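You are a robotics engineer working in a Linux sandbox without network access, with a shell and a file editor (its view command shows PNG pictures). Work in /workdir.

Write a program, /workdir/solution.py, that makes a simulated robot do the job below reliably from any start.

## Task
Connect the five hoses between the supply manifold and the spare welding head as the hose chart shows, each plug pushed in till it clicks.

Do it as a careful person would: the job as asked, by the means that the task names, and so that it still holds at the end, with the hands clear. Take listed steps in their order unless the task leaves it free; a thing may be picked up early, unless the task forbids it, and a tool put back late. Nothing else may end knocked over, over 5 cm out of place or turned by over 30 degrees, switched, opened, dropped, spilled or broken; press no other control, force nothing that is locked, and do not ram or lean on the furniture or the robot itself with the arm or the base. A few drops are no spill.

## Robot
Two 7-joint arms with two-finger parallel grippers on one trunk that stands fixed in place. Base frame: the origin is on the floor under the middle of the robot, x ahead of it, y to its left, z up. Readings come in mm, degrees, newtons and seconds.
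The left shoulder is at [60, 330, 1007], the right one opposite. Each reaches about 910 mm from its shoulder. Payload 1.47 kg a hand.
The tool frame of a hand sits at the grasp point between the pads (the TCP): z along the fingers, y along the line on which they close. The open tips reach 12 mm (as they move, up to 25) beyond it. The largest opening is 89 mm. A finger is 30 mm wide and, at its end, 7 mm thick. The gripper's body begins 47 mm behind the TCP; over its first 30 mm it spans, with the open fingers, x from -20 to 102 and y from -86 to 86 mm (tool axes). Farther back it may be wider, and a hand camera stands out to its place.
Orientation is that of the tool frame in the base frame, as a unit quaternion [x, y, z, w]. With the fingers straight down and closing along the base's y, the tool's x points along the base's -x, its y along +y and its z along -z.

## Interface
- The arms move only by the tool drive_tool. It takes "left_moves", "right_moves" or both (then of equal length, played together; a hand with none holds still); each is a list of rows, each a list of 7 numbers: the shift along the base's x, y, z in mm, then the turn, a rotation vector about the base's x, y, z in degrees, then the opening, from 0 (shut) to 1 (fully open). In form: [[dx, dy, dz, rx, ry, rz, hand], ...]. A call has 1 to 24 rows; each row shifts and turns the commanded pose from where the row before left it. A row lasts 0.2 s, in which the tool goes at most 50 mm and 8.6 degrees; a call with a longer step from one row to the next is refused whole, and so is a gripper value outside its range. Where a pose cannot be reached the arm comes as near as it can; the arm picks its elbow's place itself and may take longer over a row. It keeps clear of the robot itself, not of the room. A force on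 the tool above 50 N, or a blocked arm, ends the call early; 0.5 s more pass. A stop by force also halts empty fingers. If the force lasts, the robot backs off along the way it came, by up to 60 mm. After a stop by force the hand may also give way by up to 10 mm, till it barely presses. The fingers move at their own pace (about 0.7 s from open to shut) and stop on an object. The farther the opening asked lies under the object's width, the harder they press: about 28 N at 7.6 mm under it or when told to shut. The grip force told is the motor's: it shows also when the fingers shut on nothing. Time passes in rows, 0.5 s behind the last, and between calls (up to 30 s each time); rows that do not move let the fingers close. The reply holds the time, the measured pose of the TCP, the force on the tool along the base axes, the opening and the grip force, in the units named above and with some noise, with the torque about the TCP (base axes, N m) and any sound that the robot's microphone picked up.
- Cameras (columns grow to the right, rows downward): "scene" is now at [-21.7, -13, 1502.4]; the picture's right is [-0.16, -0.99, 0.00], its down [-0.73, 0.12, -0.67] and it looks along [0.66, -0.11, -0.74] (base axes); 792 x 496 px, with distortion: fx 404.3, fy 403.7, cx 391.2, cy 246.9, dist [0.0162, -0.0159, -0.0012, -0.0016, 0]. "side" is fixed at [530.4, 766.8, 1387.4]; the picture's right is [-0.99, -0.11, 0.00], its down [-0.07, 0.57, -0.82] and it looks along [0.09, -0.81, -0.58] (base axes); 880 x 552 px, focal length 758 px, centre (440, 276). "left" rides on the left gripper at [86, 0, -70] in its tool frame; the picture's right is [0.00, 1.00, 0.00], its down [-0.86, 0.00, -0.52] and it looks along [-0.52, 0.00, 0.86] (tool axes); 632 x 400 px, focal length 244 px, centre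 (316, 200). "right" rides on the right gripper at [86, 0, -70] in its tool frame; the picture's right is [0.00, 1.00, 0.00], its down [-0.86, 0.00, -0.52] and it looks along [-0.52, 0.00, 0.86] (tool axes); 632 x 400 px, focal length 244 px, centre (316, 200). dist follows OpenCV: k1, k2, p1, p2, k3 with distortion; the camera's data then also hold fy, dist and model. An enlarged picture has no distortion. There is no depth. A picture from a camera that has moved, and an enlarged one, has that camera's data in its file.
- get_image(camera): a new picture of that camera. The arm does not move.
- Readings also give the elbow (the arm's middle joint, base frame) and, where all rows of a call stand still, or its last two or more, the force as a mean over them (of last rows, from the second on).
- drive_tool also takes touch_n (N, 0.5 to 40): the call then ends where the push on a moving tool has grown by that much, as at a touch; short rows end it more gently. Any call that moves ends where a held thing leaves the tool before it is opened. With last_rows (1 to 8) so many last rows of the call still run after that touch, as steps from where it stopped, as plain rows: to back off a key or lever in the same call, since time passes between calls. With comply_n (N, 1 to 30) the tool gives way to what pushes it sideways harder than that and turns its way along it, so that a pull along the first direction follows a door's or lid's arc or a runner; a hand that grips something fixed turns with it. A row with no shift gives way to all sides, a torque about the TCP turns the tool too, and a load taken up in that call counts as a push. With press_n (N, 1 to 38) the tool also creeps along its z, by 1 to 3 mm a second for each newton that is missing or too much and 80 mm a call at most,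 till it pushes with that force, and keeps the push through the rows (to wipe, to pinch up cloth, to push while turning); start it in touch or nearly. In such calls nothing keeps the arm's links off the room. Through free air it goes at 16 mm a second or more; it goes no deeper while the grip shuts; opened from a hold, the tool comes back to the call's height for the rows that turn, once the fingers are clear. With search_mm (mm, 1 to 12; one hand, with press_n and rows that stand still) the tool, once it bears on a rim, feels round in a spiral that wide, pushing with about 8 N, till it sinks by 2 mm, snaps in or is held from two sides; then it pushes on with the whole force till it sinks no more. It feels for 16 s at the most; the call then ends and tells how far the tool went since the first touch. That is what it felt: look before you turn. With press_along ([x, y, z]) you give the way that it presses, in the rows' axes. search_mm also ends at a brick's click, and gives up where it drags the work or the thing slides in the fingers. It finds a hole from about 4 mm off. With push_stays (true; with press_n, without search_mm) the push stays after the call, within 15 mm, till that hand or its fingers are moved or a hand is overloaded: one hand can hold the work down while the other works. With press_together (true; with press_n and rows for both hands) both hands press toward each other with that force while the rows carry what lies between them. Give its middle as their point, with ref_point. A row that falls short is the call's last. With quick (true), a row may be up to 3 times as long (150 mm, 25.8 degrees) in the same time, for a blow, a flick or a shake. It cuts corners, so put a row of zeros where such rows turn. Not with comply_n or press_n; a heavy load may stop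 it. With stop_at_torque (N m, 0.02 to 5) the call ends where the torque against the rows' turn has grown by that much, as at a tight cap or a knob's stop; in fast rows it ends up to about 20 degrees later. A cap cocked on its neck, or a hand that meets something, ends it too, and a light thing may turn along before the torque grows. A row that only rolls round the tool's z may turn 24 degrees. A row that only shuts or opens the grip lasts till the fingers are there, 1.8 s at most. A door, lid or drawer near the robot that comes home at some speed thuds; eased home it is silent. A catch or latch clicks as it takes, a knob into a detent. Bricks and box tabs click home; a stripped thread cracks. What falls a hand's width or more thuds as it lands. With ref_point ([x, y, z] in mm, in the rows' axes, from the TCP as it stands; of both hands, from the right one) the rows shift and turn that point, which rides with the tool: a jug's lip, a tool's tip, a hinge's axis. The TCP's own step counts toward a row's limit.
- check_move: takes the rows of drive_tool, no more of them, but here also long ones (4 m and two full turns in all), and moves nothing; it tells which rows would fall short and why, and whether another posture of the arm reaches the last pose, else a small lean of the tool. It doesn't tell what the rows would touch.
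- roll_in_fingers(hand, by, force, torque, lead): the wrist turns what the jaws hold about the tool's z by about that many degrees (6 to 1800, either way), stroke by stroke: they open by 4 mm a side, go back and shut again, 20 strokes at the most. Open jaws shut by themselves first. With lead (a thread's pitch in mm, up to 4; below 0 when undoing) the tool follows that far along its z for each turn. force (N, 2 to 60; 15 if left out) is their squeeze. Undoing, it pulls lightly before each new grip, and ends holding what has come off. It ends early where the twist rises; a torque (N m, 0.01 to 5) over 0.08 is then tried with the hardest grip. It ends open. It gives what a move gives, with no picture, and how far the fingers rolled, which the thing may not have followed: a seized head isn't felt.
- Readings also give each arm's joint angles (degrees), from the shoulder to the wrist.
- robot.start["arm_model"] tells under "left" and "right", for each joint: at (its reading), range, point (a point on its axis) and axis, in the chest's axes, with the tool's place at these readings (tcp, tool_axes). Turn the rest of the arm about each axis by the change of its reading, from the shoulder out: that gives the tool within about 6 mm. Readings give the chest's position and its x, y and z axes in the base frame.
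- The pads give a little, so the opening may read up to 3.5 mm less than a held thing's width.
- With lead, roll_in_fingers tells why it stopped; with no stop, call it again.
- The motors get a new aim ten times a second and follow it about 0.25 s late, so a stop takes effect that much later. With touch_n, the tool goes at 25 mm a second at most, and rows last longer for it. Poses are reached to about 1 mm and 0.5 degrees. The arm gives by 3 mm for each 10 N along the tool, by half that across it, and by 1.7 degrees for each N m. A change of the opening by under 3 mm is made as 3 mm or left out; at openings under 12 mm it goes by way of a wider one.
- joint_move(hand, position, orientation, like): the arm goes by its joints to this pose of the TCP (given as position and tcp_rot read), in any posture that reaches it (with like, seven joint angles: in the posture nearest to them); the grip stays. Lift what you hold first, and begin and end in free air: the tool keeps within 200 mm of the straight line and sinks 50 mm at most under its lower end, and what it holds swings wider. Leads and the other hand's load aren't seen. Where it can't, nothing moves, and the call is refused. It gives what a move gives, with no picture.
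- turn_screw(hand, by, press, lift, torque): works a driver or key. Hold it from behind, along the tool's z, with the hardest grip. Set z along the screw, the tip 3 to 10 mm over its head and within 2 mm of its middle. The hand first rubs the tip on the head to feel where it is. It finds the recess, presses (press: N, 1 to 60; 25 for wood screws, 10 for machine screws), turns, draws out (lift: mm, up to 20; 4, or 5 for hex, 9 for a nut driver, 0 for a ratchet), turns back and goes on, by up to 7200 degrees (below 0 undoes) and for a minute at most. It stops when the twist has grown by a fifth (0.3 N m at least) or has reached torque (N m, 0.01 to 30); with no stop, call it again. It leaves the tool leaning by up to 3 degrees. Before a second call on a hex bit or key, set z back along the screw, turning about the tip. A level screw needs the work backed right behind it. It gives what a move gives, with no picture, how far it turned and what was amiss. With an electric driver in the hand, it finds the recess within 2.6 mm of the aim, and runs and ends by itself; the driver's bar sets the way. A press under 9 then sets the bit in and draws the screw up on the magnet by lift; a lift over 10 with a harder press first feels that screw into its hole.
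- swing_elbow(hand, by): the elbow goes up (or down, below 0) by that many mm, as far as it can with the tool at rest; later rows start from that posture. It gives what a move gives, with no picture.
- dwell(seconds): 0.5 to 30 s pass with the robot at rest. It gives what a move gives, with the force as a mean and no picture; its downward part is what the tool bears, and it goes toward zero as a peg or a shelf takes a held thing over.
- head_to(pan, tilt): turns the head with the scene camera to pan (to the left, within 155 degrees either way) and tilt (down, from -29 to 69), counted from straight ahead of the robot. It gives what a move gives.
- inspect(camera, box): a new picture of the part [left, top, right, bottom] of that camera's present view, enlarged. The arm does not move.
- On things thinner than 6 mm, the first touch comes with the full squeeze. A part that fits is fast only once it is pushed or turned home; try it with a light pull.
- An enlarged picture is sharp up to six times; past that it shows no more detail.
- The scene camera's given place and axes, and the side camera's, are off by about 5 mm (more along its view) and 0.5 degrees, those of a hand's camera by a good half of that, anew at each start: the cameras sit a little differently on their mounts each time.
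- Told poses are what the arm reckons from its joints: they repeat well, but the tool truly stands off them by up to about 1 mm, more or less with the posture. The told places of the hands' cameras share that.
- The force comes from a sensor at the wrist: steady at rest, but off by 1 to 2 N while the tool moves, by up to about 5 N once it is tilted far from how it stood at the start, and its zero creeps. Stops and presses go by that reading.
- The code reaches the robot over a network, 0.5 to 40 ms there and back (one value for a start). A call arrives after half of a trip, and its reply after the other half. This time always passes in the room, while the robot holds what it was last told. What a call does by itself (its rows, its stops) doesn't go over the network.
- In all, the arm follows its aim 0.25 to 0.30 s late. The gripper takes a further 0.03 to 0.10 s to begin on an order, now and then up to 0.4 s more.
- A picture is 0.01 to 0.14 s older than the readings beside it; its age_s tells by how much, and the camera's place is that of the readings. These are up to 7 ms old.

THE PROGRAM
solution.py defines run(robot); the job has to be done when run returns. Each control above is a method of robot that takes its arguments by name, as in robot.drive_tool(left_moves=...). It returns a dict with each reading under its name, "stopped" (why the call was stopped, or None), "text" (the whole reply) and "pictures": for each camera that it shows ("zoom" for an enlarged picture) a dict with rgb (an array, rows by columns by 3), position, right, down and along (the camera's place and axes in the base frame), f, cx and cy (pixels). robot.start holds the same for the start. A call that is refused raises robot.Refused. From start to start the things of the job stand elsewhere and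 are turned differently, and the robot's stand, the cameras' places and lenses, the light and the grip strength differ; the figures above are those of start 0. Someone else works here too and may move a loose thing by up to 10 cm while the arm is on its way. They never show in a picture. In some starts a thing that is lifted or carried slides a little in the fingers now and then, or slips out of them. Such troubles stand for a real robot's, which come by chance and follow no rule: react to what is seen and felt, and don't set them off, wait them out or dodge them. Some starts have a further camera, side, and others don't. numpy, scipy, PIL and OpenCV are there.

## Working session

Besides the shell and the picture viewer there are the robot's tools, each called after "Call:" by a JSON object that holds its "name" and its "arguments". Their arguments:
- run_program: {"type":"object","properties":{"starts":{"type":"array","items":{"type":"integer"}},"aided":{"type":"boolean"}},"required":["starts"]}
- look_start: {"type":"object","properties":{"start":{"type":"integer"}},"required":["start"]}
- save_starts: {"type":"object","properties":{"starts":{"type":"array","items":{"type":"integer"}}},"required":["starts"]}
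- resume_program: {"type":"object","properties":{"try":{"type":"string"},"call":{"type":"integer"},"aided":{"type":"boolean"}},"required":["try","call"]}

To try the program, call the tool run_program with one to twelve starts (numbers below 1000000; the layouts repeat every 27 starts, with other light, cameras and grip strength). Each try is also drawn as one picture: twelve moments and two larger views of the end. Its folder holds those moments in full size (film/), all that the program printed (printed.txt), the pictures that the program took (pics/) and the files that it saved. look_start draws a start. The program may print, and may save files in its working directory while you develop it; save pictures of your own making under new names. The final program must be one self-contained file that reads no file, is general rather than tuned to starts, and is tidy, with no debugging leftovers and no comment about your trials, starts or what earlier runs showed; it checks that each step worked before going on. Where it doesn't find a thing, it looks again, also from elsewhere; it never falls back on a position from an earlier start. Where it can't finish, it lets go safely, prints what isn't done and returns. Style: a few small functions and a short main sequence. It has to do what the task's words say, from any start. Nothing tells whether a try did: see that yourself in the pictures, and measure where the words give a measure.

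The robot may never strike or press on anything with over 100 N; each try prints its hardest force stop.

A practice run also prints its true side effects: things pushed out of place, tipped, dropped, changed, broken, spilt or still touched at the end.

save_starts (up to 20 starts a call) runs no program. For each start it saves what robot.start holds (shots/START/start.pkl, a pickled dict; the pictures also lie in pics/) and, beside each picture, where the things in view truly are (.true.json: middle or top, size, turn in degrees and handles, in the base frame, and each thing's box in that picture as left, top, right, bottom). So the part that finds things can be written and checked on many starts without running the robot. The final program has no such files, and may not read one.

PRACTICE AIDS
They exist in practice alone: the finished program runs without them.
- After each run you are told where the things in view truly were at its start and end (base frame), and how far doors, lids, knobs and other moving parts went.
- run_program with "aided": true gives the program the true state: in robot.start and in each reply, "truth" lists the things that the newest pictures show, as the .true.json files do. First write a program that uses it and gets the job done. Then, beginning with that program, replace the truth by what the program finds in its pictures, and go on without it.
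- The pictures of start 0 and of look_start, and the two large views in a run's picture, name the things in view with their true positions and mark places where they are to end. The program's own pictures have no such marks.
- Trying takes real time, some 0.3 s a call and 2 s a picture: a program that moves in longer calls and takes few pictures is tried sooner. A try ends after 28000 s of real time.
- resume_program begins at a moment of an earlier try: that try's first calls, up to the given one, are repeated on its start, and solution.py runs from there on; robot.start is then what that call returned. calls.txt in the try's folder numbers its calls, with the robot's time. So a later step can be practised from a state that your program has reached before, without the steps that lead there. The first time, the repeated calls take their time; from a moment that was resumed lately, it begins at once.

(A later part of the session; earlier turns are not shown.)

Call:
{"name": "run_program", "arguments": {"starts": [2,3,4,7,8,14], "aided": true}}

```text
start 2: the program ran to its end; ended at 220 s after 115 calls; force stops 1, the hardest at 50 N; side effects: none; picture: runs/019_start2/film.png
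truly, at the start (base frame, mm): blue hose middle [700.0, 157.0, 744.0]; blue hose plug middle [788.0, 16.0, 747.0], turned 5.0 degrees; blue hose plug middle [742.0, 11.0, 747.0], turned -173.0 degrees; red hose middle [594.0, -140.0, 744.0]; red hose plug middle [595.0, 25.0, 747.0], turned 117.0 degrees; red hose plug middle [641.0, 18.0, 747.0], turned 60.0 degrees; green hose middle [698.0, 242.0, 746.0]; green hose plug middle [688.0, 74.0, 747.0], turned -3.0 degrees; green hose plug middle [649.0, 100.0, 747.0], turned 125.0 degrees; yellow hose middle [675.0, -256.0, 745.0]; yellow hose plug middle [655.0, -93.0, 747.0], turned -1.0 degrees; yellow hose plug middle [692.0, -93.0, 747.0], turned 0.0 degrees; white hose middle [739.0, -340.0, 744.0]; white hose plug middle [608.0, -442.0, 747.0], turned 124.0 degrees; white hose plug middle [585.0, -395.0, 747.0], turned 26.0 degrees
truly, at the end (base frame, mm): blue hose middle [700.0, 157.0, 744.0]; blue hose plug middle [788.0, 16.0, 747.0], turned 5.0 degrees; blue hose plug middle [742.0, 11.0, 747.0], turned -173.0 degrees; red hose middle [607.0, 54.0, 774.0]; red hose plug middle [718.0, -112.0, 798.0], turned -87.0 degrees; red hose plug middle [718.0, 220.0, 798.0], turned -92.0 degrees; green hose middle [698.0, 242.0, 746.0]; green hose plug middle [688.0, 74.0, 747.0], turned -3.0 degrees; green hose plug middle [649.0, 100.0, 747.0], turned 125.0 degrees; yellow hose middle [651.0, -255.0, 756.0]; yellow hose plug middle [718.0, -208.0, 798.0], turned -93.0 degrees; yellow hose plug middle [687.0, -70.0, 747.0], turned -9.0 degrees; white hose middle [736.0, -339.0, 744.0]; white hose plug middle [607.0, -442.0, 747.0], turned -84.0 degrees; white hose plug middle [573.0, -381.0, 747.0],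 turned 27.0 degrees
END calls 115 clock 219.9 real 456

start 3: the program ran to its end; ended at 225 s after 116 calls; force stops 0; side effects: none; picture: runs/019_start3/film.png
truly, at the start (base frame, mm): blue hose middle [701.0, 126.0, 744.0]; blue hose plug middle [803.0, 14.0, 747.0], turned -19.0 degrees; blue hose plug middle [759.0, 28.0, 747.0], turned 163.0 degrees; red hose middle [702.0, -197.0, 744.0]; red hose plug middle [641.0, -57.0, 747.0], turned -147.0 degrees; red hose plug middle [679.0, -31.0, 747.0], turned 38.0 degrees; green hose middle [554.0, 305.0, 744.0]; green hose plug middle [597.0, 146.0, 747.0], turned -35.0 degrees; green hose plug middle [551.0, 141.0, 747.0], turned -127.0 degrees; yellow hose middle [596.0, -90.0, 744.0]; yellow hose plug middle [631.0, 55.0, 747.0], turned 177.0 degrees; yellow hose plug middle [677.0, 54.0, 747.0], turned 1.0 degrees; white hose middle [729.0, -350.0, 744.0]; white hose plug middle [602.0, -452.0, 747.0], turned -74.0 degrees; white hose plug middle [576.0, -414.0, 747.0], turned -86.0 degrees
truly, at the end (base frame, mm): blue hose middle [701.0, 126.0, 744.0]; blue hose plug middle [803.0, 14.0, 747.0], turned -19.0 degrees; blue hose plug middle [759.0, 28.0, 747.0], turned 163.0 degrees; red hose middle [581.0, -59.0, 759.0]; red hose plug middle [718.0, -112.0, 798.0], turned -82.0 degrees; red hose plug middle [731.0, -45.0, 747.0], turned 131.0 degrees; green hose middle [554.0, 305.0, 744.0]; green hose plug middle [597.0, 146.0, 747.0], turned -35.0 degrees; green hose plug middle [551.0, 141.0, 747.0], turned -127.0 degrees; yellow hose middle [588.0, -30.0, 770.0]; yellow hose plug middle [718.0, 124.0, 798.0], turned -86.0 degrees; yellow hose plug middle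 [718.0, -208.0, 798.0], turned -88.0 degrees; white hose middle [729.0, -350.0, 744.0]; white hose plug middle [602.0, -452.0, 747.0], turned -74.0 degrees; white hose plug middle [576.0, -414.0, 747.0], turned -86.0 degrees
END calls 116 clock 224.6 real 516

start 4: the program ran to its end; ended at 203 s after 107 calls; force stops 1, the hardest at 50 N; side effects: none; picture: runs/019_start4/film.png
truly, at the start (base frame, mm): blue hose middle [659.0, 76.0, 763.0]; blue hose plug middle [735.0, 35.0, 747.0], turned -27.0 degrees; blue hose plug middle [693.0, 58.0, 750.0], turned -38.0 degrees; red hose middle [695.0, -221.0, 744.0]; red hose plug middle [629.0, -72.0, 747.0], turned -172.0 degrees; red hose plug middle [672.0, -55.0, 747.0], turned 175.0 degrees; green hose middle [665.0, 181.0, 744.0]; green hose plug middle [609.0, 26.0, 747.0], turned 154.0 degrees; green hose plug middle [568.0, 48.0, 747.0], turned -28.0 degrees; yellow hose middle [494.0, -171.0, 739.0]; yellow hose plug middle [539.0, -13.0, 747.0], turned -27.0 degrees; yellow hose plug middle [581.0, -32.0, 747.0], turned -25.0 degrees; white hose middle [739.0, -390.0, 744.0]; white hose plug middle [585.0, -448.0, 747.0], turned 136.0 degrees; white hose plug middle [575.0, -404.0, 747.0], turned -109.0 degrees
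truly, at the end (base frame, mm): blue hose middle [659.0, 76.0, 763.0]; blue hose plug middle [735.0, 35.0, 747.0], turned -27.0 degrees; blue hose plug middle [693.0, 58.0, 750.0], turned -38.0 degrees; red hose middle [583.0, -46.0, 756.0]; red hose plug middle [718.0, -112.0, 798.0], turned -89.0 degrees; red hose plug middle [752.0, -31.0, 747.0], turned 99.0 degrees; green hose middle [665.0, 181.0, 744.0]; green hose plug middle [609.0, 26.0, 747.0], turned 154.0 degrees; green hose plug middle [568.0, 48.0, 747.0], turned -28.0 degrees; yellow hose middle [532.0, 172.0, 680.0]; yellow hose plug middle [517.0, 186.0, 424.0], turned -94.0 degrees; yellow hose plug middle [717.0, 124.0, 798.0], turned -91.0 degrees; white hose middle [739.0, -390.0, 744.0]; white hose plug middle [585.0, -448.0, 747.0], turned 136.0 degrees; white hose plug middle [575.0, -404.0, 747.0], turned -109.0 degrees
END calls 107 clock 202.9 real 435

start 7: the program ran to its end; ended at 216 s after 114 calls; force stops 0; side effects: none; picture: runs/019_start7/film.png
truly, at the start (base frame, mm): blue hose middle [601.0, 273.0, 745.0]; blue hose plug middle [671.0, 125.0, 747.0], turned -161.0 degrees; blue hose plug middle [607.0, 106.0, 747.0], turned -175.0 degrees; red hose middle [524.0, -118.0, 743.0]; red hose plug middle [568.0, 41.0, 747.0], turned -24.0 degrees; red hose plug middle [610.0, 22.0, 747.0], turned -24.0 degrees; green hose middle [576.0, 341.0, 746.0]; green hose plug middle [597.0, 177.0, 753.0], turned -9.0 degrees; green hose plug middle [503.0, 184.0, 747.0], turned -18.0 degrees; yellow hose middle [664.0, -151.0, 747.0]; yellow hose plug middle [667.0, -33.0, 747.0], turned 53.0 degrees; yellow hose plug middle [703.0, -4.0, 747.0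], turned 38.0 degrees; white hose middle [697.0, -444.0, 744.0]; white hose plug middle [534.0, -423.0, 747.0], turned 115.0 degrees; white hose plug middle [546.0, -379.0, 747.0], turned -143.0 degrees
truly, at the end (base frame, mm): blue hose middle [599.0, 224.0, 744.0]; blue hose plug middle [647.0, 57.0, 747.0], turned 13.0 degrees; blue hose plug middle [620.0, 77.0, 747.0], turned 22.0 degrees; red hose middle [611.0, 51.0, 776.0]; red hose plug middle [718.0, -112.0, 798.0], turned -90.0 degrees; red hose plug middle [718.0, 219.0, 798.0], turned -90.0 degrees; green hose middle [581.0, 317.0, 746.0]; green hose plug middle [585.0, 144.0, 753.0], turned 3.0 degrees; green hose plug middle [497.0, 175.0, 747.0], turned -17.0 degrees; yellow hose middle [664.0, -151.0, 747.0]; yellow hose plug middle [668.0, -32.0, 747.0], turned 49.0 degrees; yellow hose plug middle [703.0, -4.0, 747.0], turned 38.0 degrees; white hose middle [697.0, -444.0, 744.0]; white hose plug middle [534.0, -423.0, 747.0], turned 115.0 degrees; white hose plug middle [546.0, -379.0, 747.0], turned -143.0 degrees
END calls 114 clock 215.8 real 512

start 8: the program ran to its end; ended at 251 s after 124 calls; force stops 1, the hardest at 50 N; side effects: none; picture: runs/019_start8/film.png
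truly, at the start (base frame, mm): blue hose middle [691.0, 295.0, 769.0]; blue hose plug middle [685.0, 135.0, 747.0], turned -16.0 degrees; blue hose plug middle [640.0, 147.0, 747.0], turned -16.0 degrees; red hose middle [526.0, -129.0, 744.0]; red hose plug middle [545.0, 35.0, 747.0], turned -12.0 degrees; red hose plug middle [589.0, 23.0, 747.0], turned -2.0 degrees; green hose middle [624.0, 332.0, 744.0]; green hose plug middle [583.0, 172.0, 747.0], turned 170.0 degrees; green hose plug middle [540.0, 190.0, 747.0], turned -117.0 degrees; yellow hose middle [681.0, -100.0, 744.0]; yellow hose plug middle [651.0, 62.0, 747.0], turned 42.0 degrees; yellow hose plug middle [697.0, 63.0, 747.0], turned 145.0 degrees; white hose middle [771.0, -376.0, 744.0]; white hose plug middle [630.0, -460.0, 747.0], turned 153.0 degrees; white hose plug middle [612.0, -418.0, 747.0], turned -104.0 degrees
truly, at the end (base frame, mm): blue hose middle [644.0, 291.0, 764.0]; blue hose plug middle [662.0, 127.0, 748.0], turned -5.0 degrees; blue hose plug middle [718.0, 268.0, 798.0], turned -116.0 degrees; red hose middle [521.0, 254.0, 675.0]; red hose plug middle [495.0, 273.0, 426.0], turned -85.0 degrees; red hose plug middle [718.0, 221.0, 798.0], turned -29.0 degrees; green hose middle [615.0, 344.0, 743.0]; green hose plug middle [583.0, 172.0, 747.0], turned -23.0 degrees; green hose plug middle [465.0, 253.0, 739.0], turned 31.0 degrees; yellow hose middle [602.0, -41.0, 777.0]; yellow hose plug middle [718.0, -208.0, 798.0], turned -81.0 degrees; yellow hose plug middle [718.0, 124.0, 798.0], turned 90.0 degrees; white hose middle [771.0, -376.0, 744.0]; white hose plug middle [630.0, -460.0, 747.0], turned 153.0 degrees; white hose plug middle [612.0, -418.0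, 747.0], turned -104.0 degrees
END calls 124 clock 250.5 real 589

start 14: the program ran to its end; ended at 201 s after 106 calls; force stops 0; side effects: none; picture: runs/019_start14/film.png
truly, at the start (base frame, mm): blue hose middle [568.0, 277.0, 746.0]; blue hose plug middle [698.0, 172.0, 747.0], turned 75.0 degrees; blue hose plug middle [635.0, 122.0, 747.0], turned 72.0 degrees; red hose middle [714.0, -246.0, 744.0]; red hose plug middle [656.0, -102.0, 747.0], turned -152.0 degrees; red hose plug middle [696.0, -80.0, 747.0], turned 33.0 degrees; green hose middle [591.0, 225.0, 745.0]; green hose plug middle [572.0, 62.0, 747.0], turned 164.0 degrees; green hose plug middle [513.0, 76.0, 747.0], turned 69.0 degrees; yellow hose middle [625.0, -109.0, 744.0]; yellow hose plug middle [619.0, 42.0, 747.0], turned -168.0 degrees; yellow hose plug middle [663.0, 53.0, 747.0], turned 16.0 degrees; white hose middle [744.0, -408.0, 744.0]; white hose plug middle [582.0, -435.0, 747.0], turned -119.0 degrees; white hose plug middle [581.0, -390.0, 747.0], turned 126.0 degrees
truly, at the end (base frame, mm): blue hose middle [556.0, 286.0, 765.0]; blue hose plug middle [692.0, 211.0, 748.0], turned 66.0 degrees; blue hose plug middle [718.0, 268.0, 798.0], turned 87.0 degrees; red hose middle [714.0, -246.0, 744.0]; red hose plug middle [656.0, -102.0, 747.0], turned -150.0 degrees; red hose plug middle [696.0, -80.0, 747.0], turned 33.0 degrees; green hose middle [521.0, 244.0, 723.0]; green hose plug middle [575.0, 53.0, 747.0], turned -176.0 degrees; green hose plug middle [443.0, 223.0, 556.0], turned 89.0 degrees; yellow hose middle [606.0, -42.0, 779.0]; yellow hose plug middle [718.0, -208.0, 798.0], turned -86.0 degrees; yellow hose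 plug middle [718.0, 124.0, 798.0], turned 92.0 degrees; white hose middle [744.0, -408.0, 744.0]; white hose plug middle [582.0, -435.0, 747.0], turned -119.0 degrees; white hose plug middle [581.0, -390.0, 747.0], turned 126.0 degrees
END calls 106 clock 200.9 real 453
```

```bash
cd /workdir && for s in 2 3 4 7 8 14; do echo "=== $s"; grep -v '^      \.' runs/019_start$s/log.txt | cut -c1-220; done
```

```text
=== 2
  #10 t17 camera_error -> [ 1.75  0.75 -0.75] 
  #14 t20 fit_ports -> Block([724.76 220.69 797.61] yaw -0.02) 
  #16 t24 fit_ports -> Block([707.84 214.44 805.94] yaw -0.14) 
  #18 t27 camera_error -> [-0.75 -1.25  3.75] 
  #22 t29 fit_ports -> Block([ 725.87 -160.52  797.17] yaw 0.02) 
  #24 t33 fit_ports -> Block([ 705.22 -165.57  807.37] yaw -0.15) 
  #26 t33 best_spot -> Spot(2.8 red right->right [642.   8.] az83 tilt12 Plug([642.  12. 747.] yaw82.5 pitch0.0 1.05)) 
  #28 t39 confirm_spot -> Spot(1.5 red right->right [595.  13.] az83 tilt12 Plug([595.5  16.4 747. ] yaw82.5 pitch0.0 1.05)) 
  #32 t44 fit_sleeve -> Plug([594.7  16.9 746.3] yaw81.8 pitch0.5 0.96) ERR [ 0.5 -2.1 -0.7] tilt 90
  #36 t55 take_plug -> Plug([ 4.2 -0.  23. ] yaw0.0 pitch11.6 0.96) 
  #41 t68 fit_sleeve -> Plug([ 679.6 -113.1  796.2] yaw-0.1 pitch0.1 1.00) ERR [ 0.6 -0.1 -0.8] tilt 90
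  #41 t68 recheck_plug -> Plug([ 5.6 -0.2 23.8] yaw0.0 pitch11.6 1.00) 
  #45 t77 push_home -> True 
setback: the right hand did not arrive (stopped in row 3 (right hand): the force on the tool passed its limit at 50 N (the readings are from after the stop); the commanded pose is now the measured one)
  #52 t86 best_spot -> Spot(4.1 red left->left [644.  -9.] az60 tilt12 Plug([646.  -6. 747.] yaw60.0 pitch0.0 1.05)) 
  #54 t90 confirm_spot -> Spot(4.7 red left->left [642. -10.] az60 tilt12 Plug([644.2  -7.2 747. ] yaw60.0 pitch0.0 1.05)) 
  #58 t94 fit_sleeve -> Plug([645.1  -5.4 745.9] yaw62.0 pitch-0.0 0.96) ERR [-0.  -0.1 -1.1] tilt 90
  #62 t105 take_plug -> Plug([ 3.8 -0.  22.9] yaw-0.0 pitch12.1 0.96) 
  #67 t123 fit_sleeve -> Plug([677.1 221.2 796.5] yaw0.0 pitch-0.2 1.00) ERR [-0.9  0.2 -2.5] tilt 90
  #67 t123 recheck_plug -> Plug([ 3.5 -0.  24. ] yaw0.0 pitch12.1 1.00) 
  #71 t132 push_home -> True 
  #76 t138 best_spot -> Spot(6.1 yellow right->DRAG [ 656. -170.] az82 tilt0 Plug([ 656. -100.  747.] yaw90.0 pitch0.0 1.05)) 
  #78 t142 confirm_spot -> Spot(9.3 yellow right->DRAG [ 654. -200.] az90 tilt0 Plug([ 656. -102.  747.] yaw90.0 pitch0.0 0.90)) 
  #78 t142 open_place -> [[ 588. -198.  740.], az90] 
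  #92 t171 best_spot -> Spot(2.0 yellow right->right [578. -98.] az98 tilt12 Plug([578. -94. 747.] yaw97.5 pitch0.0 1.04)) 
  #94 t174 confirm_spot -> Spot(4.5 yellow right->right [579. -99.] az98 tilt12 Plug([578.5 -95.6 747. ] yaw97.5 pitch0.0 1.04)) 
  #98 t180 fit_sleeve -> Plug([576.8 -96.5 746.2] yaw100.7 pitch-0.1 0.94) ERR [-0.4 -2.6 -0.8] tilt 90
  #102 t189 take_plug -> Plug([ 4. -0. 23.] yaw-0.0 pitch12.1 0.94) 
  #107 t203 fit_sleeve -> Plug([ 679.7 -208.2  796.4] yaw-0.2 pitch0.2 0.96) ERR [-0.3 -0.2 -1.6] tilt 90
  #107 t203 recheck_plug -> Plug([ 5.2 -0.  24.2] yaw0.0 pitch12.1 0.96) 
  #111 t212 push_home -> True 
not done: blue hose to COOL IN
not done: blue hose to WATER OUT
not done: green hose to NOZZLE
not done: green hose to ARGON
not done: yellow hose to CROSS JET
not done: white hose to PURGE
not done: white hose to DRY AIR
END calls 115 clock 219.9 real 456
=== 3
  #10 t17 camera_error -> [-2.25  1.5  -0.25] 
  #14 t19 fit_ports -> Block([727.03 219.88 797.55] yaw 0.09) 
  #16 t23 fit_ports -> Block([726.65 219.07 795.3 ] yaw 0.43) 
  #18 t25 camera_error -> [ 3.5  -2.5   0.75] 
  #22 t28 fit_ports -> Block([ 726.4  -159.44  799.72] yaw 0.12) 
  #24 t32 fit_ports -> Block([ 727.29 -161.21  797.58] yaw 0.38) 
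  #26 t32 best_spot -> Spot(1.3 red right->right [650. -65.] az120 tilt12 Plug([648. -62. 747.] yaw120.0 pitch0.0 1.05)) 
  #28 t36 confirm_spot -> Spot(4.1 red right->right [650. -68.] az128 tilt12 Plug([647.8 -65.2 747. ] yaw127.5 pitch0.0 1.04)) 
  #32 t42 fit_sleeve -> Plug([643.2 -62.5 747.2] yaw124.3 pitch0.7 0.96) ERR [-1.2 -0.6  0.2] tilt 90
  #36 t53 take_plug -> Plug([ 4.1 -0.  22.4] yaw-0.0 pitch11.5 0.96) 
  #42 t68 fit_sleeve -> Plug([ 677.3 -111.7  798.5] yaw0.2 pitch-0.1 0.96) ERR [ 0.3  0.3 -1.5] tilt 90
  #42 t68 recheck_plug -> Plug([ 2.8 -0.2 23.7] yaw-0.0 pitch11.5 0.96) 
  #47 t82 push_home -> True 
  #52 t88 best_spot -> Spot(8.8 red left->DRAG [536. -72.] az165 tilt0 None) 
  #54 t93 confirm_spot -> Spot(12.7 red left->DRAG [ 518. -118.] az0 tilt0 None) 
  #54 t93 open_place -> [[570. -20. 740.], az0] 
  #68 t121 best_spot -> Spot(3.4 yellow right->right [634.  44.] az90 tilt12 Plug([634.  48. 747.] yaw90.0 pitch0.0 1.05)) 
  #70 t126 confirm_spot -> Spot(3.0 yellow right->right [678.  45.] az90 tilt12 Plug([678.   48.3 747. ] yaw90.0 pitch0.0 1.03)) 
  #74 t132 fit_sleeve -> Plug([677.4  48.6 746.4] yaw88.1 pitch0.7 0.96) ERR [ 0.6  0.6 -0.5] tilt 90
  #78 t142 take_plug -> Plug([ 4.6 -0.  23. ] yaw0.0 pitch11.2 0.96) 
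  #84 t161 fit_sleeve -> Plug([ 677.3 -207.7  798.4] yaw-0.3 pitch0.1 1.00) ERR [ 0.3  0.2 -1.6] tilt 89
  #84 t161 recheck_plug -> Plug([ 4.  -0.2 23.6] yaw-0.0 pitch11.2 1.00) 
  #89 t172 push_home -> True 
  #94 t177 best_spot -> Spot(1.0 yellow left->left [626.   5.] az60 tilt12 Plug([628.   8. 747.] yaw60.0 pitch0.0 1.05)) 
  #96 t182 confirm_spot -> Spot(3.9 yellow left->left [626.   6.] az60 tilt12 Plug([628.2   8.8 747. ] yaw60.0 pitch0.0 1.05)) 
  #100 t187 fit_sleeve -> Plug([628.1   9.1 746.1] yaw61.5 pitch0.6 0.85) ERR [ 0.9 -0.7 -0.9] tilt 90
  #104 t198 take_plug -> Plug([ 4.7 -0.  23.5] yaw-0.0 pitch11.5 0.85) 
  #109 t211 fit_sleeve -> Plug([679.  122.6 798.2] yaw-0.1 pitch-0.0 1.00) ERR [-0.  -0.4 -0.8] tilt 90
  #109 t211 recheck_plug -> Plug([ 4.3  0.  22.7] yaw-0.0 pitch11.5 1.00) 
  #113 t219 push_home -> True 
not done: blue hose to COOL IN
not done: blue hose to WATER OUT
not done: red hose to COOL OUT
not done: green hose to NOZZLE
not done: green hose to ARGON
not done: white hose to PURGE
not done: white hose to DRY AIR
END calls 116 clock 224.6 real 516
=== 4
  #10 t18 camera_error -> [-1.75  2.25  5.25] 
  #14 t21 fit_ports -> Block([725.23 219.65 797.24] yaw -0.18) 
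  #16 t25 fit_ports -> Block([722.5  213.55 793.98] yaw 0.35) 
  #18 t27 camera_error -> [-4.25  2.5   4.  ] 
  #22 t30 fit_ports -> Block([ 725.86 -157.79  796.94] yaw 0.34) 
  #24 t35 fit_ports -> Block([ 719.24 -166.51  799.24] yaw 0.35) 
  #26 t35 best_spot -> Spot(0.8 yellow left->left [537. -19.] az68 tilt12 Plug([538. -16. 747.] yaw67.5 pitch0.0 1.05)) 
  #28 t39 confirm_spot -> Spot(1.5 yellow left->left [577. -41.] az68 tilt12 Plug([578.6 -37.4 747. ] yaw67.5 pitch0.0 1.04)) 
  #32 t44 fit_sleeve -> Plug([578.3 -39.7 743.1] yaw65.0 pitch0.8 0.67) ERR [-0.1 -2.2 -3.8] tilt 90
  #36 t54 take_plug -> Plug([ 4.1  0.  25.6] yaw-0.0 pitch11.4 0.67) 
  #41 t70 fit_sleeve -> Plug([678.  123.5 799.3] yaw-0.3 pitch0.1 1.00) ERR [-1.  -0.5 -1.7] tilt 90
  #41 t70 recheck_plug -> Plug([ 5.4  0.1 23.3] yaw-0.0 pitch11.4 1.00) 
  #45 t78 push_home -> True 
setback: the left hand did not arrive (stopped in row 3 (left hand): the force on the tool passed its limit at 50 N (the readings are from after the stop); the commanded pose is now the measured one)
  #52 t87 best_spot -> Spot(10.0 yellow left->DRAG [488. 106.] az8 tilt0 None) 
  #54 t91 confirm_spot -> Spot(9.2 yellow left->DRAG [518. 110.] az8 tilt0 Plug([474. 104. 747.] yaw-172.5 pitch0.0 0.77)) 
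  #54 t91 open_place -> [[614. 186. 740.], az8] 
  #66 t117 SOUND ['heard: thud', 'stops so far: 1, the hardest at 50 N']
  #68 t117 best_spot -> Spot(3.8 red right->right [633. -81.] az112 tilt12 Plug([632. -78. 747.] yaw112.5 pitch0.0 1.05)) 
  #70 t122 confirm_spot -> Spot(3.8 red right->right [635. -83.] az112 tilt12 Plug([633.4 -79.4 747. ] yaw112.5 pitch0.0 1.05)) 
  #74 t129 fit_sleeve -> Plug([633.  -77.2 744.6] yaw111.9 pitch0.1 0.73) ERR [ 1.7  0.3 -2.4] tilt 90
  #78 t140 take_plug -> Plug([ 3.6 -0.  24.5] yaw-0.0 pitch11.8 0.73) 
  #83 t152 fit_sleeve -> Plug([ 676.6 -109.3  797.7] yaw0.4 pitch0.1 1.00) ERR [-0.4 -0.2 -2.3] tilt 90
  #83 t152 recheck_plug -> Plug([ 2.8 -0.2 24.1] yaw0.0 pitch11.8 1.00) 
  #87 t160 push_home -> True 
  #92 t168 best_spot -> Spot(8.4 red left->DRAG [ 532. -110.] az0 tilt0 None) 
  #94 t172 confirm_spot -> Spot(13.2 red left->DRAG [ 514. -156.] az15 tilt0 None) 
  #94 t172 open_place -> [[570. -60. 740.], az15] 
not done: blue hose to COOL IN
not done: blue hose to WATER OUT
not done: red hose to COOL OUT
not done: green hose to NOZZLE
not done: green hose to ARGON
not done: yellow hose to JET AIR
not done: white hose to PURGE
not done: white hose to DRY AIR
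END calls 107 clock 202.9 real 435
=== 7
  #10 t17 camera_error -> [-1.5   1.25  0.25] 
  #14 t19 fit_ports -> Block([724.13 219.63 797.93] yaw -0.09) 
  #16 t22 fit_ports -> Block([723.82 229.   798.7 ] yaw -0.03) 
  #18 t25 camera_error -> [-0.5   2.25  0.5 ] 
  #22 t28 fit_ports -> Block([ 725.41 -160.53  796.42] yaw -0.51) 
  #24 t32 fit_ports -> Block([ 728.9  -150.58  793.94] yaw -0.02) 
  #26 t32 best_spot -> Spot(0.9 red left->left [565.  31.] az68 tilt12 Plug([566.  34. 747.] yaw67.5 pitch0.0 1.05)) 
  #28 t36 confirm_spot -> Spot(1.5 red left->left [605.  11.] az68 tilt12 Plug([606.6  14.6 747. ] yaw67.5 pitch0.0 1.05)) 
  #32 t40 fit_sleeve -> Plug([606.8  15.1 747.1] yaw66.0 pitch0.8 0.90) ERR [-0.7 -1.4  0.2] tilt 90
  #36 t50 take_plug -> Plug([ 5.4  0.  22. ] yaw-0.0 pitch11.5 0.90) 
  #41 t66 fit_sleeve -> Plug([675.7 220.7 795.9] yaw0.1 pitch-0.1 1.00) ERR [-1.3 -0.3 -1.1] tilt 89
  #41 t66 recheck_plug -> Plug([ 5.   0.1 23.7] yaw0.0 pitch11.5 1.00) 
  #45 t75 push_home -> True 
  #51 t86 best_spot -> Spot(6.1 red left->right [558. 253.] az60 tilt12 Plug([560. 256. 747.] yaw60.0 pitch0.0 1.05)) 
  #53 t89 confirm_spot -> Spot(7.4 red left->right [556. 252.] az60 tilt12 Plug([558.2 254.8 747. ] yaw60.0 pitch0.0 1.04)) 
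  #57 t94 fit_sleeve -> Plug([558.2 254.2 747.7] yaw61.1 pitch-0.4 0.90) ERR [-0.9 -1.5  0.7] tilt 90
  #61 t103 take_plug -> Plug([ 3.6  0.  25.4] yaw0.0 pitch12.8 0.90) 
  #67 t126 fit_sleeve -> Plug([ 672.1 -111.5  795.4] yaw-0.7 pitch-0.1 0.92) ERR [-16.9   1.4   0.4] tilt 90
  #67 t126 recheck_plug -> Plug([-2.1 -1.2 24.1] yaw0.0 pitch12.8 0.92) 
setback: the left hand did not arrive (stopped in row 4 (left hand): the held thing left the tool; the commanded pose is now the measured one)
  #76 t139 best_spot -> Spot(3.5 red right->right [638.  -5.] az-60 tilt12 Plug([640.  -8. 747.] yaw-60.0 pitch0.0 1.05)) 
  #78 t144 confirm_spot -> Spot(5.3 red right->right [638.  -6.] az-60 tilt12 Plug([640.2  -8.8 747. ] yaw-60.0 pitch0.0 1.05)) 
  #82 t148 fit_sleeve -> Plug([639.7  -6.6 745.1] yaw-61.9 pitch0.4 0.75) ERR [-0.5  1.1 -1.9] tilt 90
  #86 t158 take_plug -> Plug([ 3.6  0.  23.8] yaw-0.0 pitch11.7 0.75) 
  #91 t170 fit_sleeve -> Plug([ 678.9 -113.7  796.3] yaw-0.3 pitch-0.2 1.00) ERR [-0.1  0.3 -1.7] tilt 90
  #91 t170 recheck_plug -> Plug([ 4.8  0.1 23.5] yaw-0.0 pitch11.7 1.00) 
  #95 t178 push_home -> True 
  #100 t185 best_spot -> Spot(7.9 blue left->DRAG [578. 274.] az105 tilt0 None) 
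  #102 t188 confirm_spot -> Spot(9.9 blue left->DRAG [638. 222.] az105 tilt8 Plug([668. 128. 747.] yaw-75.0 pitch0.0 1.04)) 
  #102 t188 open_place -> [[620.   154.   743.16], az105] 
not done: blue hose to COOL IN
not done: blue hose to WATER OUT
not done: green hose to NOZZLE
not done: green hose to ARGON
not done: yellow hose to CROSS JET
not done: yellow hose to JET AIR
not done: white hose to PURGE
not done: white hose to DRY AIR
END calls 114 clock 215.8 real 512
=== 8
  #10 t18 camera_error -> [ 1.5   1.75 -0.25] 
  #14 t21 fit_ports -> Block([725.37 218.21 796.71] yaw -0.20) 
  #16 t24 fit_ports -> Block([728.24 226.11 785.98] yaw -0.12) 
  #18 t27 camera_error -> [ 4.5  -3.    1.75] 
  #22 t30 fit_ports -> Block([ 726.44 -160.16  798.1 ] yaw -0.02) 
  #24 t34 fit_ports -> Block([ 731.73 -153.66  781.57] yaw -0.18) 
  #26 t34 best_spot -> Spot(1.0 red left->left [545.  24.] az75 tilt12 Plug([546.  28. 747.] yaw75.0 pitch0.0 1.05)) 
  #28 t38 confirm_spot -> Spot(1.5 red left->left [586.  11.] az75 tilt12 Plug([587.   14.5 747. ] yaw75.0 pitch0.0 1.05)) 
  #32 t43 fit_sleeve -> Plug([589.6  15.7 747.1] yaw75.0 pitch-0.4 0.88) ERR [ 2.1 -1.5  0. ] tilt 90
  #36 t54 take_plug -> Plug([ 4.1 -0.  21.9] yaw0.0 pitch12.4 0.88) 
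  #41 t71 fit_sleeve -> Plug([677.3 219.3 794.9] yaw-0.4 pitch-0.1 1.00) ERR [-0.7 -0.8 -1.1] tilt 91
  #41 t71 recheck_plug -> Plug([ 3.6 -0.  23.7] yaw0.0 pitch12.4 1.00) 
  #45 t79 push_home -> True 
  #50 t85 best_spot -> Spot(2.2 yellow right->right [652.  48.] az90 tilt12 Plug([652.  52. 747.] yaw90.0 pitch0.0 1.05)) 
  #52 t90 confirm_spot -> Spot(4.7 yellow right->right [654.  51.] az90 tilt12 Plug([654.   54.3 747. ] yaw90.0 pitch0.0 1.04)) 
  #56 t96 fit_sleeve -> Plug([651.7  54.4 746.3] yaw92.3 pitch0.3 0.85) ERR [ 0.5 -1.6 -0.7] tilt 90
  #60 t107 take_plug -> Plug([ 4.3 -0.  23.1] yaw0.0 pitch11.7 0.85) 
  #66 t125 fit_sleeve -> Plug([ 679.4 -208.1  797.8] yaw0.4 pitch0.1 1.00) ERR [ 0.4 -1.1 -1.2] tilt 90
  #66 t125 recheck_plug -> Plug([ 4.6 -0.1 23.5] yaw-0.0 pitch11.7 1.00) 
  #70 t134 push_home -> True 
  #75 t140 best_spot -> Spot(3.9 yellow right->left [ 656. -115.] az60 tilt12 Plug([ 658. -112.  747.] yaw60.0 pitch0.0 1.05)) 
  #77 t144 confirm_spot -> Spot(5.3 yellow right->left [ 656. -114.] az60 tilt12 Plug([ 658.2 -111.2  747. ] yaw60.0 pitch0.0 1.05)) 
  #81 t149 fit_sleeve -> Plug([ 656.4 -112.8  746.7] yaw57.5 pitch-0.5 0.96) ERR [-0.4 -1.7 -0.3] tilt 90
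  #85 t160 take_plug -> Plug([ 4.  -0.  22.5] yaw-0.0 pitch12.7 0.96) 
  #90 t178 fit_sleeve -> Plug([678.6 122.4 796.7] yaw-0.5 pitch0.0 1.00) ERR [ 1.6 -0.6 -0.3] tilt 91
  #90 t178 recheck_plug -> Plug([ 5.2  0.3 22.9] yaw0.0 pitch12.7 1.00) 
  #94 t187 push_home -> True 
setback: the right hand did not arrive (stopped in row 3 (right hand): the force on the tool passed its limit at 50 N (the readings are from after the stop); the commanded pose is now the measured one)
  #101 t195 best_spot -> Spot(2.6 blue left->left [643. 156.] az-105 tilt12 Plug([642. 152. 747.] yaw-105.0 pitch0.0 1.05)) 
  #103 t199 confirm_spot -> Spot(3.8 blue left->left [644. 157.] az-105 tilt12 Plug([643.  153.5 747. ] yaw-105.0 pitch0.0 1.05)) 
  #107 t206 fit_sleeve -> Plug([641.3 154.8 746. ] yaw-105.5 pitch-0.2 0.92) ERR [-0.3  2.  -1. ] tilt 90
  #111 t216 take_plug -> Plug([ 3.8  0.  23.2] yaw-0.0 pitch12.3 0.92) 
  #116 t228 fit_sleeve -> Plug([677.8 265.9 796.8] yaw-0.2 pitch-0.0 0.96) ERR [-1.2 -0.1 -1.3] tilt 86
  #116 t228 recheck_plug -> Plug([ 4.3  0.1 23. ] yaw0.0 pitch12.3 0.96) 
  #121 t244 push_home -> True 
not done: blue hose to WATER OUT
not done: red hose to WATER BACK
not done: green hose to NOZZLE
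not done: green hose to ARGON
not done: white hose to PURGE
not done: white hose to DRY AIR
END calls 124 clock 250.5 real 589
=== 14
  #10 t17 camera_error -> [-4.    4.25 -2.25] 
  #14 t19 fit_ports -> Block([726.01 220.35 797.16] yaw -0.07) 
  #16 t23 fit_ports -> Block([731.49 217.32 801.19] yaw 0.13) 
  #18 t26 camera_error -> [-2.25 -2.25  2.  ] 
  #22 t28 fit_ports -> Block([ 725.5  -159.85  797.34] yaw 0.04) 
  #24 t33 fit_ports -> Block([ 729.29 -163.    804.04] yaw 0.05) 
  #26 t33 best_spot -> Spot(2.7 yellow right->right [621.  32.] az105 tilt12 Plug([620.  36. 747.] yaw105.0 pitch0.0 1.05)) 
  #28 t37 confirm_spot -> Spot(3.8 yellow right->right [620.  33.] az105 tilt12 Plug([619.   36.5 747. ] yaw105.0 pitch0.0 1.04)) 
  #32 t43 fit_sleeve -> Plug([618.9  34.7 746.4] yaw103.6 pitch-0.8 0.96) ERR [-1.5 -1.5 -0.7] tilt 90
  #36 t54 take_plug -> Plug([ 3.8 -0.  22.9] yaw0.0 pitch13.0 0.96) 
  #41 t71 fit_sleeve -> Plug([ 679.2 -208.1  796.2] yaw0.1 pitch0.1 1.00) ERR [-0.8 -0.  -1.8] tilt 91
  #41 t71 recheck_plug -> Plug([ 4.7  0.4 24.5] yaw-0.0 pitch13.0 1.00) 
  #45 t80 push_home -> True 
  #50 t87 best_spot -> Spot(5.8 yellow right->left [644. -38.] az90 tilt12 Plug([644. -34. 747.] yaw90.0 pitch0.0 0.92)) 
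  #52 t91 confirm_spot -> Spot(5.4 yellow right->left [644. -39.] az83 tilt12 Plug([644.  -35.7 747. ] yaw82.5 pitch0.0 1.01)) 
  #56 t97 fit_sleeve -> Plug([642.2 -35.  746.3] yaw87.2 pitch1.2 1.00) ERR [-1.5 -1.  -0.6] tilt 90
  #60 t107 take_plug -> Plug([ 4.3  0.  22.8] yaw-0.0 pitch10.8 1.00) 
  #66 t122 fit_sleeve -> Plug([678.9 124.9 797.5] yaw0.2 pitch0.0 1.00) ERR [-0.1 -0.1 -0.5] tilt 89
  #66 t122 recheck_plug -> Plug([ 5.2  0.5 22.7] yaw0.0 pitch10.8 1.00) 
  #71 t133 push_home -> True 
  #77 t144 best_spot -> Spot(3.4 blue left->left [630. 131.] az-60 tilt12 Plug([632. 128. 747.] yaw-60.0 pitch0.0 1.05)) 
  #79 t149 confirm_spot -> Spot(3.8 blue left->left [628. 132.] az-60 tilt12 Plug([630.2 129.2 747. ] yaw-60.0 pitch0.0 1.00)) 
  #83 t155 fit_sleeve -> Plug([631.9 127.2 747.6] yaw-57.9 pitch-3.4 0.96) ERR [0.1 0.1 0.3] tilt 86
  #87 t166 take_plug -> Plug([ 4.4 -0.  21.1] yaw0.0 pitch15.2 0.96) 
  #92 t180 fit_sleeve -> Plug([677.6 267.4 795.5] yaw0.1 pitch-0.3 1.00) ERR [-0.4  0.4 -1.5] tilt 90
  #92 t180 recheck_plug -> Plug([ 4.   0.1 22.4] yaw-0.0 pitch15.2 1.00) 
  #96 t189 push_home -> True 
  #101 t195 best_spot -> Spot(9.4 blue left->DRAG [490. 344.] az-8 tilt0 None) 
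setback: no place to grip the blue hose where it was seen
not done: blue hose to WATER OUT
not done: red hose to COOL OUT
not done: red hose to WATER BACK
not done: green hose to NOZZLE
not done: green hose to ARGON
not done: white hose to PURGE
not done: white hose to DRY AIR
END calls 106 clock 200.9 real 453
```

View /workdir/runs/019_start4/film.png

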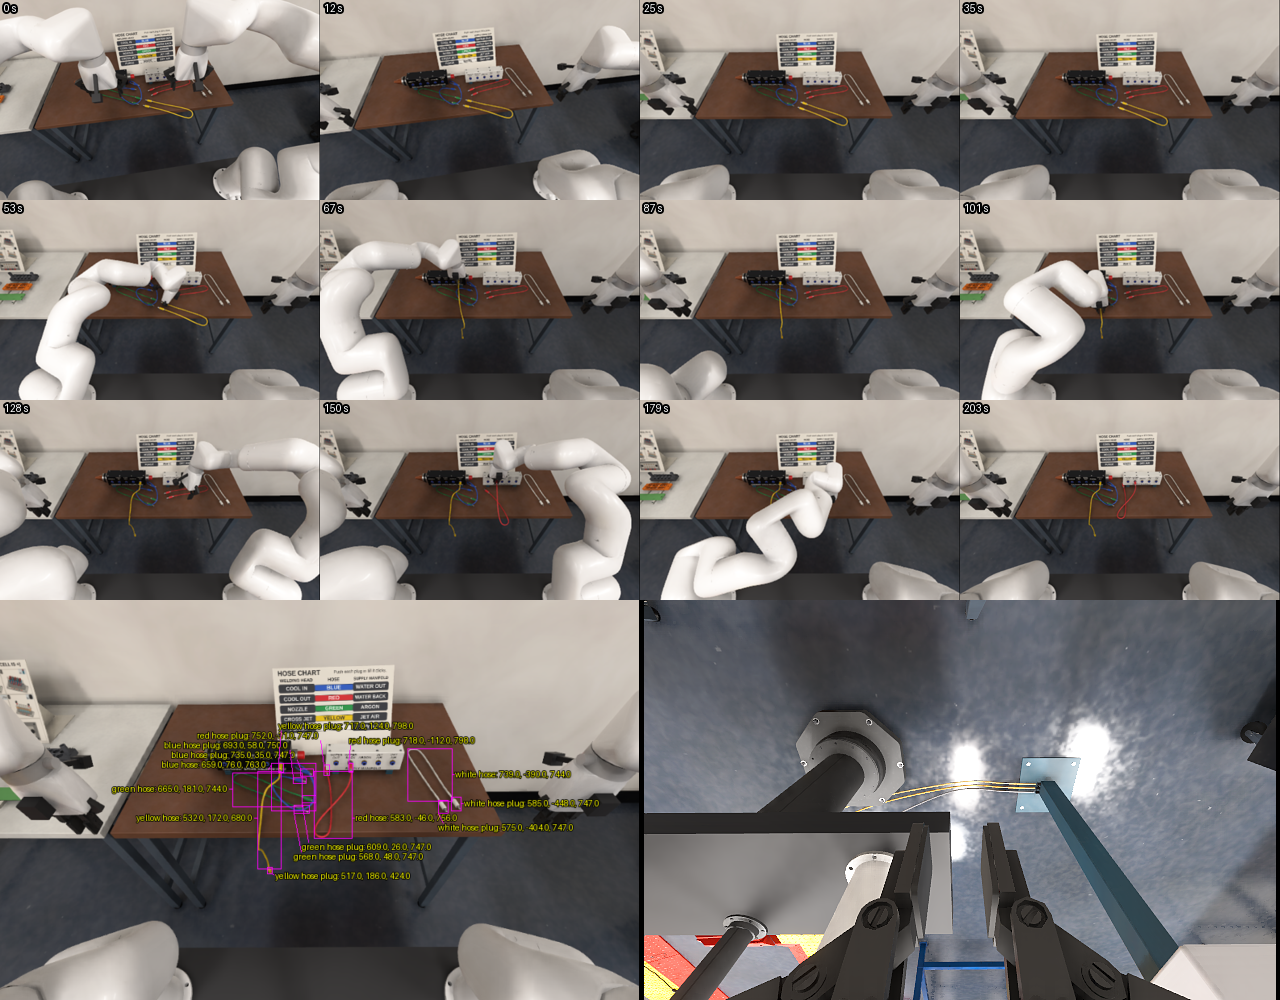

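```bash
cd /workdir && sed -n '/#36 t54/,/#52 t87/p' runs/019_start4/log.txt | cut -c1-260; echo; sed -n '/#41 t68 recheck/,/#52 t86/p' runs/019_start2/log.txt | cut -c1-260; echo; sed -n '/#57 t94/,/#76 t139/p' runs/019_start7/log.txt | cut -c1-260
```

```text
  #36 t54 take_plug -> Plug([ 4.1  0.  25.6] yaw-0.0 pitch11.4 0.67) 
      .37 t56 l n3 d[ 0.  0. 25.] T7 -> [574.6, -48.2, 792.5] F[-0.5, -0.2, -0.4] gap14.0 q[23, 50, 25, 76, -34, 65, 123] 
      .38 t59 l n7 d[ 0.  0. 69.] T7 -> [574.5, -48.1, 862.0] F[-0.4, -0.4, -0.7] gap14.0 q[24, 44, 26, 74, -31, 72, 120] 
      .39 t67 l n20 d[ 88.4 171.9   9.5] T7 -> [662.7, 124.0, 871.3] F[-0.9, -0.2, -0.6] gap14.0 q[-11, 36, 38, 94, -34, 50, 40] 
      .40 t70 l n6 d[  5.2  -0.2 -49.8] T7 -> [668.0, 123.7, 821.0] F[-0.6, -0.2, -0.3] gap14.0 q[-9, 42, 36, 94, -38, 45, 43] 
      .41 inspect left p14 [('y', [452.0, 183.0, 405.0], 11), ('y', [685.0, 124.0, 801.0], 90)]
  #41 t70 fit_sleeve -> Plug([678.  123.5 799.3] yaw-0.3 pitch0.1 1.00) ERR [-1.  -0.5 -1.7] tilt 90
  #41 t70 recheck_plug -> Plug([ 5.4  0.1 23.3] yaw-0.0 pitch11.4 1.00) 
      .42 t71 l n3 d[13.   0.2 -2. ] -> [681.0, 124.3, 819.1] F[-0.6, -0.6, -0.8] gap14.0 q[-8, 44, 35, 90, -38, 46, 42] 
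      .43 t72 l n3 d[ 4.  -0.4 -0.1] -> [684.8, 124.1, 819.0] F[-0.6, -0.1, -0.3] gap14.0 q[-8, 45, 35, 88, -38, 48, 42] 
      .44 t75 l n14 d[14. -0.  0.] T9 -> [693.6, 123.6, 818.6] F[3.0, -1.0, -2.2] gap14.0 q[-7, 46, 35, 86, -38, 48, 41] ['stopped in row 13 (left hand): TOUCH; the commanded pose now l']
      .45 t78 l n12 d[0. 0. 0.] P30 -> [705.9, 123.1, 817.9] F[-29.9, 6.3, -2.7] gap14.0 q[-5, 50, 34, 78, -36, 54, 38] ['heard: snap']
  #45 t78 push_home -> True 
      .46 t79 l n1 d[0. 0. 0.] -> [706.4, 117.9, 817.8] F[-25.1, -0.1, -3.6] gap24.8 q[-4, 51, 34, 77, -36, 55, 38] 
      .47 t80 l n4 d[-11.7  -0.5  79.1] -> [713.1, 123.2, 836.0] F[-0.4, 0.0, -0.1] gap24.8 q[-5, 50, 35, 76, -35, 56, 36] ['stops so far: 1, the hardest at 50 N', 'stopped in row 3 (left hand): the force on the tool passed its limit at 50 N (the readings are 
setback: the left hand did not arrive (stopped in row 3 (left hand): the force on the tool passed its limit at 50 N (the readings are from after the stop); the commanded pose is now the measured one)
      .48 t81 l n3 d[ 0.  0. 64.] -> [713.3, 123.9, 898.6] F[-0.8, 0.1, 0.0] gap24.8 q[-5, 45, 36, 72, -32, 63, 34] ['stops so far: 1, the hardest at 50 N']
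      .49 t86 l n14 d[-373.3  356.1  101.4] -> [340.0, 479.1, 999.9] F[-0.1, -0.1, 0.1] gap24.8 q[-48, -33, 16, 140, 9, 72, -37] ['stops so far: 1, the hardest at 50 N']
      .50 t87 r n1 d[-1.4  0.  -0.9] -> [339.0, -480.0, 1000.0] F[-0.1, -0.1, 0.2] gap88.8 q[-1, -34, -22, 140, -13, 73, -16] ['stops so far: 1, the hardest at 50 N']
      .51 inspect scene p15 [('y', [501.0, 131.0, 419.0], 4)]
      .52 inspect scene p16 [('y', [501.0, 131.0, 419.0], 4)]
  #52 t87 best_spot -> Spot(10.0 yellow left->DRAG [488. 106.] az8 tilt0 None) 

  #41 t68 recheck_plug -> Plug([ 5.6 -0.2 23.8] yaw0.0 pitch11.6 1.00) 
      .42 t70 r n3 d[12.3  0.5  1. ] -> [682.2, -112.9, 820.0] F[0.0, -0.2, -0.2] gap14.1 q[21, 39, -1, 90, -6, 41, 24] 
      .43 t71 r n2 d[ 3.4  0.2 -0.6] -> [685.5, -112.4, 819.5] F[0.1, -0.4, -0.2] gap14.1 q[21, 39, -1, 90, -6, 40, 24] 
      .44 t74 r n14 d[14.  0.  0.] T9 -> [694.2, -112.8, 819.1] F[2.6, 0.1, -1.6] gap14.1 q[20, 41, -1, 87, -6, 41, 24] ['stopped in row 12 (right hand): TOUCH; the commanded pose now ']
      .45 t77 r n12 d[0. 0. 0.] P30 -> [706.9, -112.4, 819.4] F[-32.9, -6.0, 2.4] gap14.1 q[19, 45, 0, 79, -4, 48, 22] ['heard: snap']
  #45 t77 push_home -> True 
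      .46 t78 r n1 d[0. 0. 0.] -> [706.9, -107.0, 819.4] F[-30.0, -1.0, 0.5] gap25.3 q[20, 45, 0, 78, -4, 48, 22] 
      .47 t79 r n4 d[-12.4   0.3  79. ] -> [707.1, -108.7, 819.9] F[0.5, 0.3, -0.4] gap24.9 q[20, 45, 0, 78, -4, 49, 22] ['stops so far: 1, the hardest at 50 N', 'stopped in row 3 (right hand): the force on the tool passed its limit at 50 N (the readings are f
setback: the right hand did not arrive (stopped in row 3 (right hand): the force on the tool passed its limit at 50 N (the readings are from after the stop); the commanded pose is now the measured one)
      .48 t80 l n1 d[ 0.2  0.8 -0.4] -> [340.1, 480.9, 1000.4] F[-0.4, -0.1, -0.1] gap88.7 q[-23, -31, -4, 140, -3, 72, -25] ['stops so far: 1, the hardest at 50 N']
      .49 t81 r n4 d[ 0.   0.  80.1] -> [707.9, -108.7, 901.4] F[-0.2, 0.0, -0.2] gap24.9 q[20, 40, 0, 73, -4, 59, 22] ['stops so far: 1, the hardest at 50 N']
      .50 t86 r n14 d[-367.9 -371.3   98.6] -> [339.9, -479.0, 999.2] F[-0.2, 0.0, -0.3] gap24.9 q[-6, -34, -19, 140, -10, 72, -18] ['stops so far: 1, the hardest at 50 N']
      .51 inspect scene p15 
      .52 inspect scene p16 
  #52 t86 best_spot -> Spot(4.1 red left->left [644.  -9.] az60 tilt12 Plug([646.  -6. 747.] yaw60.0 pitch0.0 1.05)) 

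  #57 t94 fit_sleeve -> Plug([558.2 254.2 747.7] yaw61.1 pitch-0.4 0.90) ERR [-0.9 -1.5  0.7] tilt 90
      .58 t95 l n1 d[ 16.   26.  -12.8] -> [553.4, 247.4, 870.1] F[0.1, -0.3, 0.2] gap25.1 q[-30, 15, 46, 121, -30, 49, 95] 
      .59 t98 l n3 d[  0.5  -0.9 -57.5] T7 -> [554.2, 245.9, 812.2] F[-0.1, 0.1, 0.5] gap25.1 q[-25, 23, 40, 122, -40, 44, 104] 
      .60 t102 l n24 d[ -0.3   0.6 -49. ] T4 -> [554.0, 246.5, 771.4] F[0.2, 0.1, 1.0] gap25.1 q[-22, 28, 36, 122, -46, 40, 108] ['stopped in row 16 (left hand): TOUCH; the commanded pose now l']
      .61 t103 l n1 d[0. 0. 0.] -> [554.0, 246.4, 771.8] F[-0.1, 0.0, 1.0] gap12.9 q[-22, 28, 36, 122, -45, 41, 108] 
  #61 t103 take_plug -> Plug([ 3.6  0.  25.4] yaw0.0 pitch12.8 0.90) 
      .62 t105 l n3 d[ 0.  0. 25.] T7 -> [554.3, 246.0, 796.3] F[0.2, -0.3, -0.2] gap12.9 q[-23, 25, 38, 122, -41, 42, 105] 
      .63 t108 l n7 d[ 0.   0.  60.9] T7 -> [554.3, 245.8, 857.0] F[-0.1, 0.3, -0.2] gap12.9 q[-26, 17, 42, 121, -32, 48, 97] 
      .64 t118 l n24 d[  71.1 -224.3    6.6] T7 -> [626.1, 22.9, 864.5] F[0.2, 0.0, 0.0] gap12.5 q[-15, 38, 48, 104, -43, 31, 79] 
      .65 t123 l n13 d[  38.5 -121.5    3.6] T7 -> [665.3, -97.4, 867.9] F[0.6, 0.0, -0.3] gap12.5 q[-6, 60, 55, 80, -41, 34, 52] 
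      .66 t126 l n6 d[  3.6  -2.6 -50.7] T7 -> [669.0, -100.6, 816.8] F[0.2, 0.3, 0.0] gap12.5 q[-4, 65, 52, 78, -44, 31, 53] 
      .67 inspect left p20 [('r', [695.0, -113.0, 795.0], 90), ('g', [598.0, 177.0, 753.0], 91)]
  #67 t126 fit_sleeve -> Plug([ 672.1 -111.5  795.4] yaw-0.7 pitch-0.1 0.92) ERR [-16.9   1.4   0.4] tilt 90
  #67 t126 recheck_plug -> Plug([-2.1 -1.2 24.1] yaw0.0 pitch12.8 0.92) 
      .68 t127 l n4 d[19.7 -0.7  1. ] -> [688.6, -100.7, 818.1] F[0.5, -0.4, 0.1] gap0.0 q[-2, 68, 52, 72, -42, 34, 50] ['stopped in row 4 (left hand): the held thing left the tool; the commanded pose is now the measured one']
setback: the left hand did not arrive (stopped in row 4 (left hand): the held thing left the tool; the commanded pose is now the measured one)
      .69 t128 l n1 d[0. 0. 0.] -> [688.6, -100.7, 818.1] F[0.6, -0.5, -0.3] gap24.7 q[-2, 68, 52, 72, -42, 34, 50] 
      .70 t130 l n5 d[-17.2  39.1  67.6] -> [671.6, -63.0, 885.9] F[0.7, -0.5, 0.2] gap24.7 q[-11, 57, 57, 83, -39, 36, 49] 
      .71 t131 l n1 d[ 0.   0.  14.1] -> [672.3, -62.2, 898.6] F[0.6, 0.0, -0.2] gap24.7 q[-12, 56, 58, 83, -38, 38, 49] 
      .72 t135 l n17 d[-332.3  542.2  101.4] -> [340.1, 479.5, 1001.1] F[0.3, 0.3, 0.2] gap24.7 q[-132, 63, 129, 136, -43, 93, 15] 
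      .73 t139 joint_move left q[-20, -32, -6, 140, -3, 71, -25] 
      .74 t139 r n1 d[0.5 0.2 0.6] -> [340.1, -479.8, 1000.6] F[-0.1, -0.4, -0.2] gap88.9 q[13, -38, -33, 139, -21, 76, -8] 
      .75 inspect scene p21 [('g', [598.0, 177.0, 753.0], 91)]
      .76 inspect scene p22 [('g', [598.0, 177.0, 753.0], 91)]
  #76 t139 best_spot -> Spot(3.5 red right->right [638.  -5.] az-60 tilt12 Plug([640.  -8. 747.] yaw-60.0 pitch0.0 1.05)) 
```

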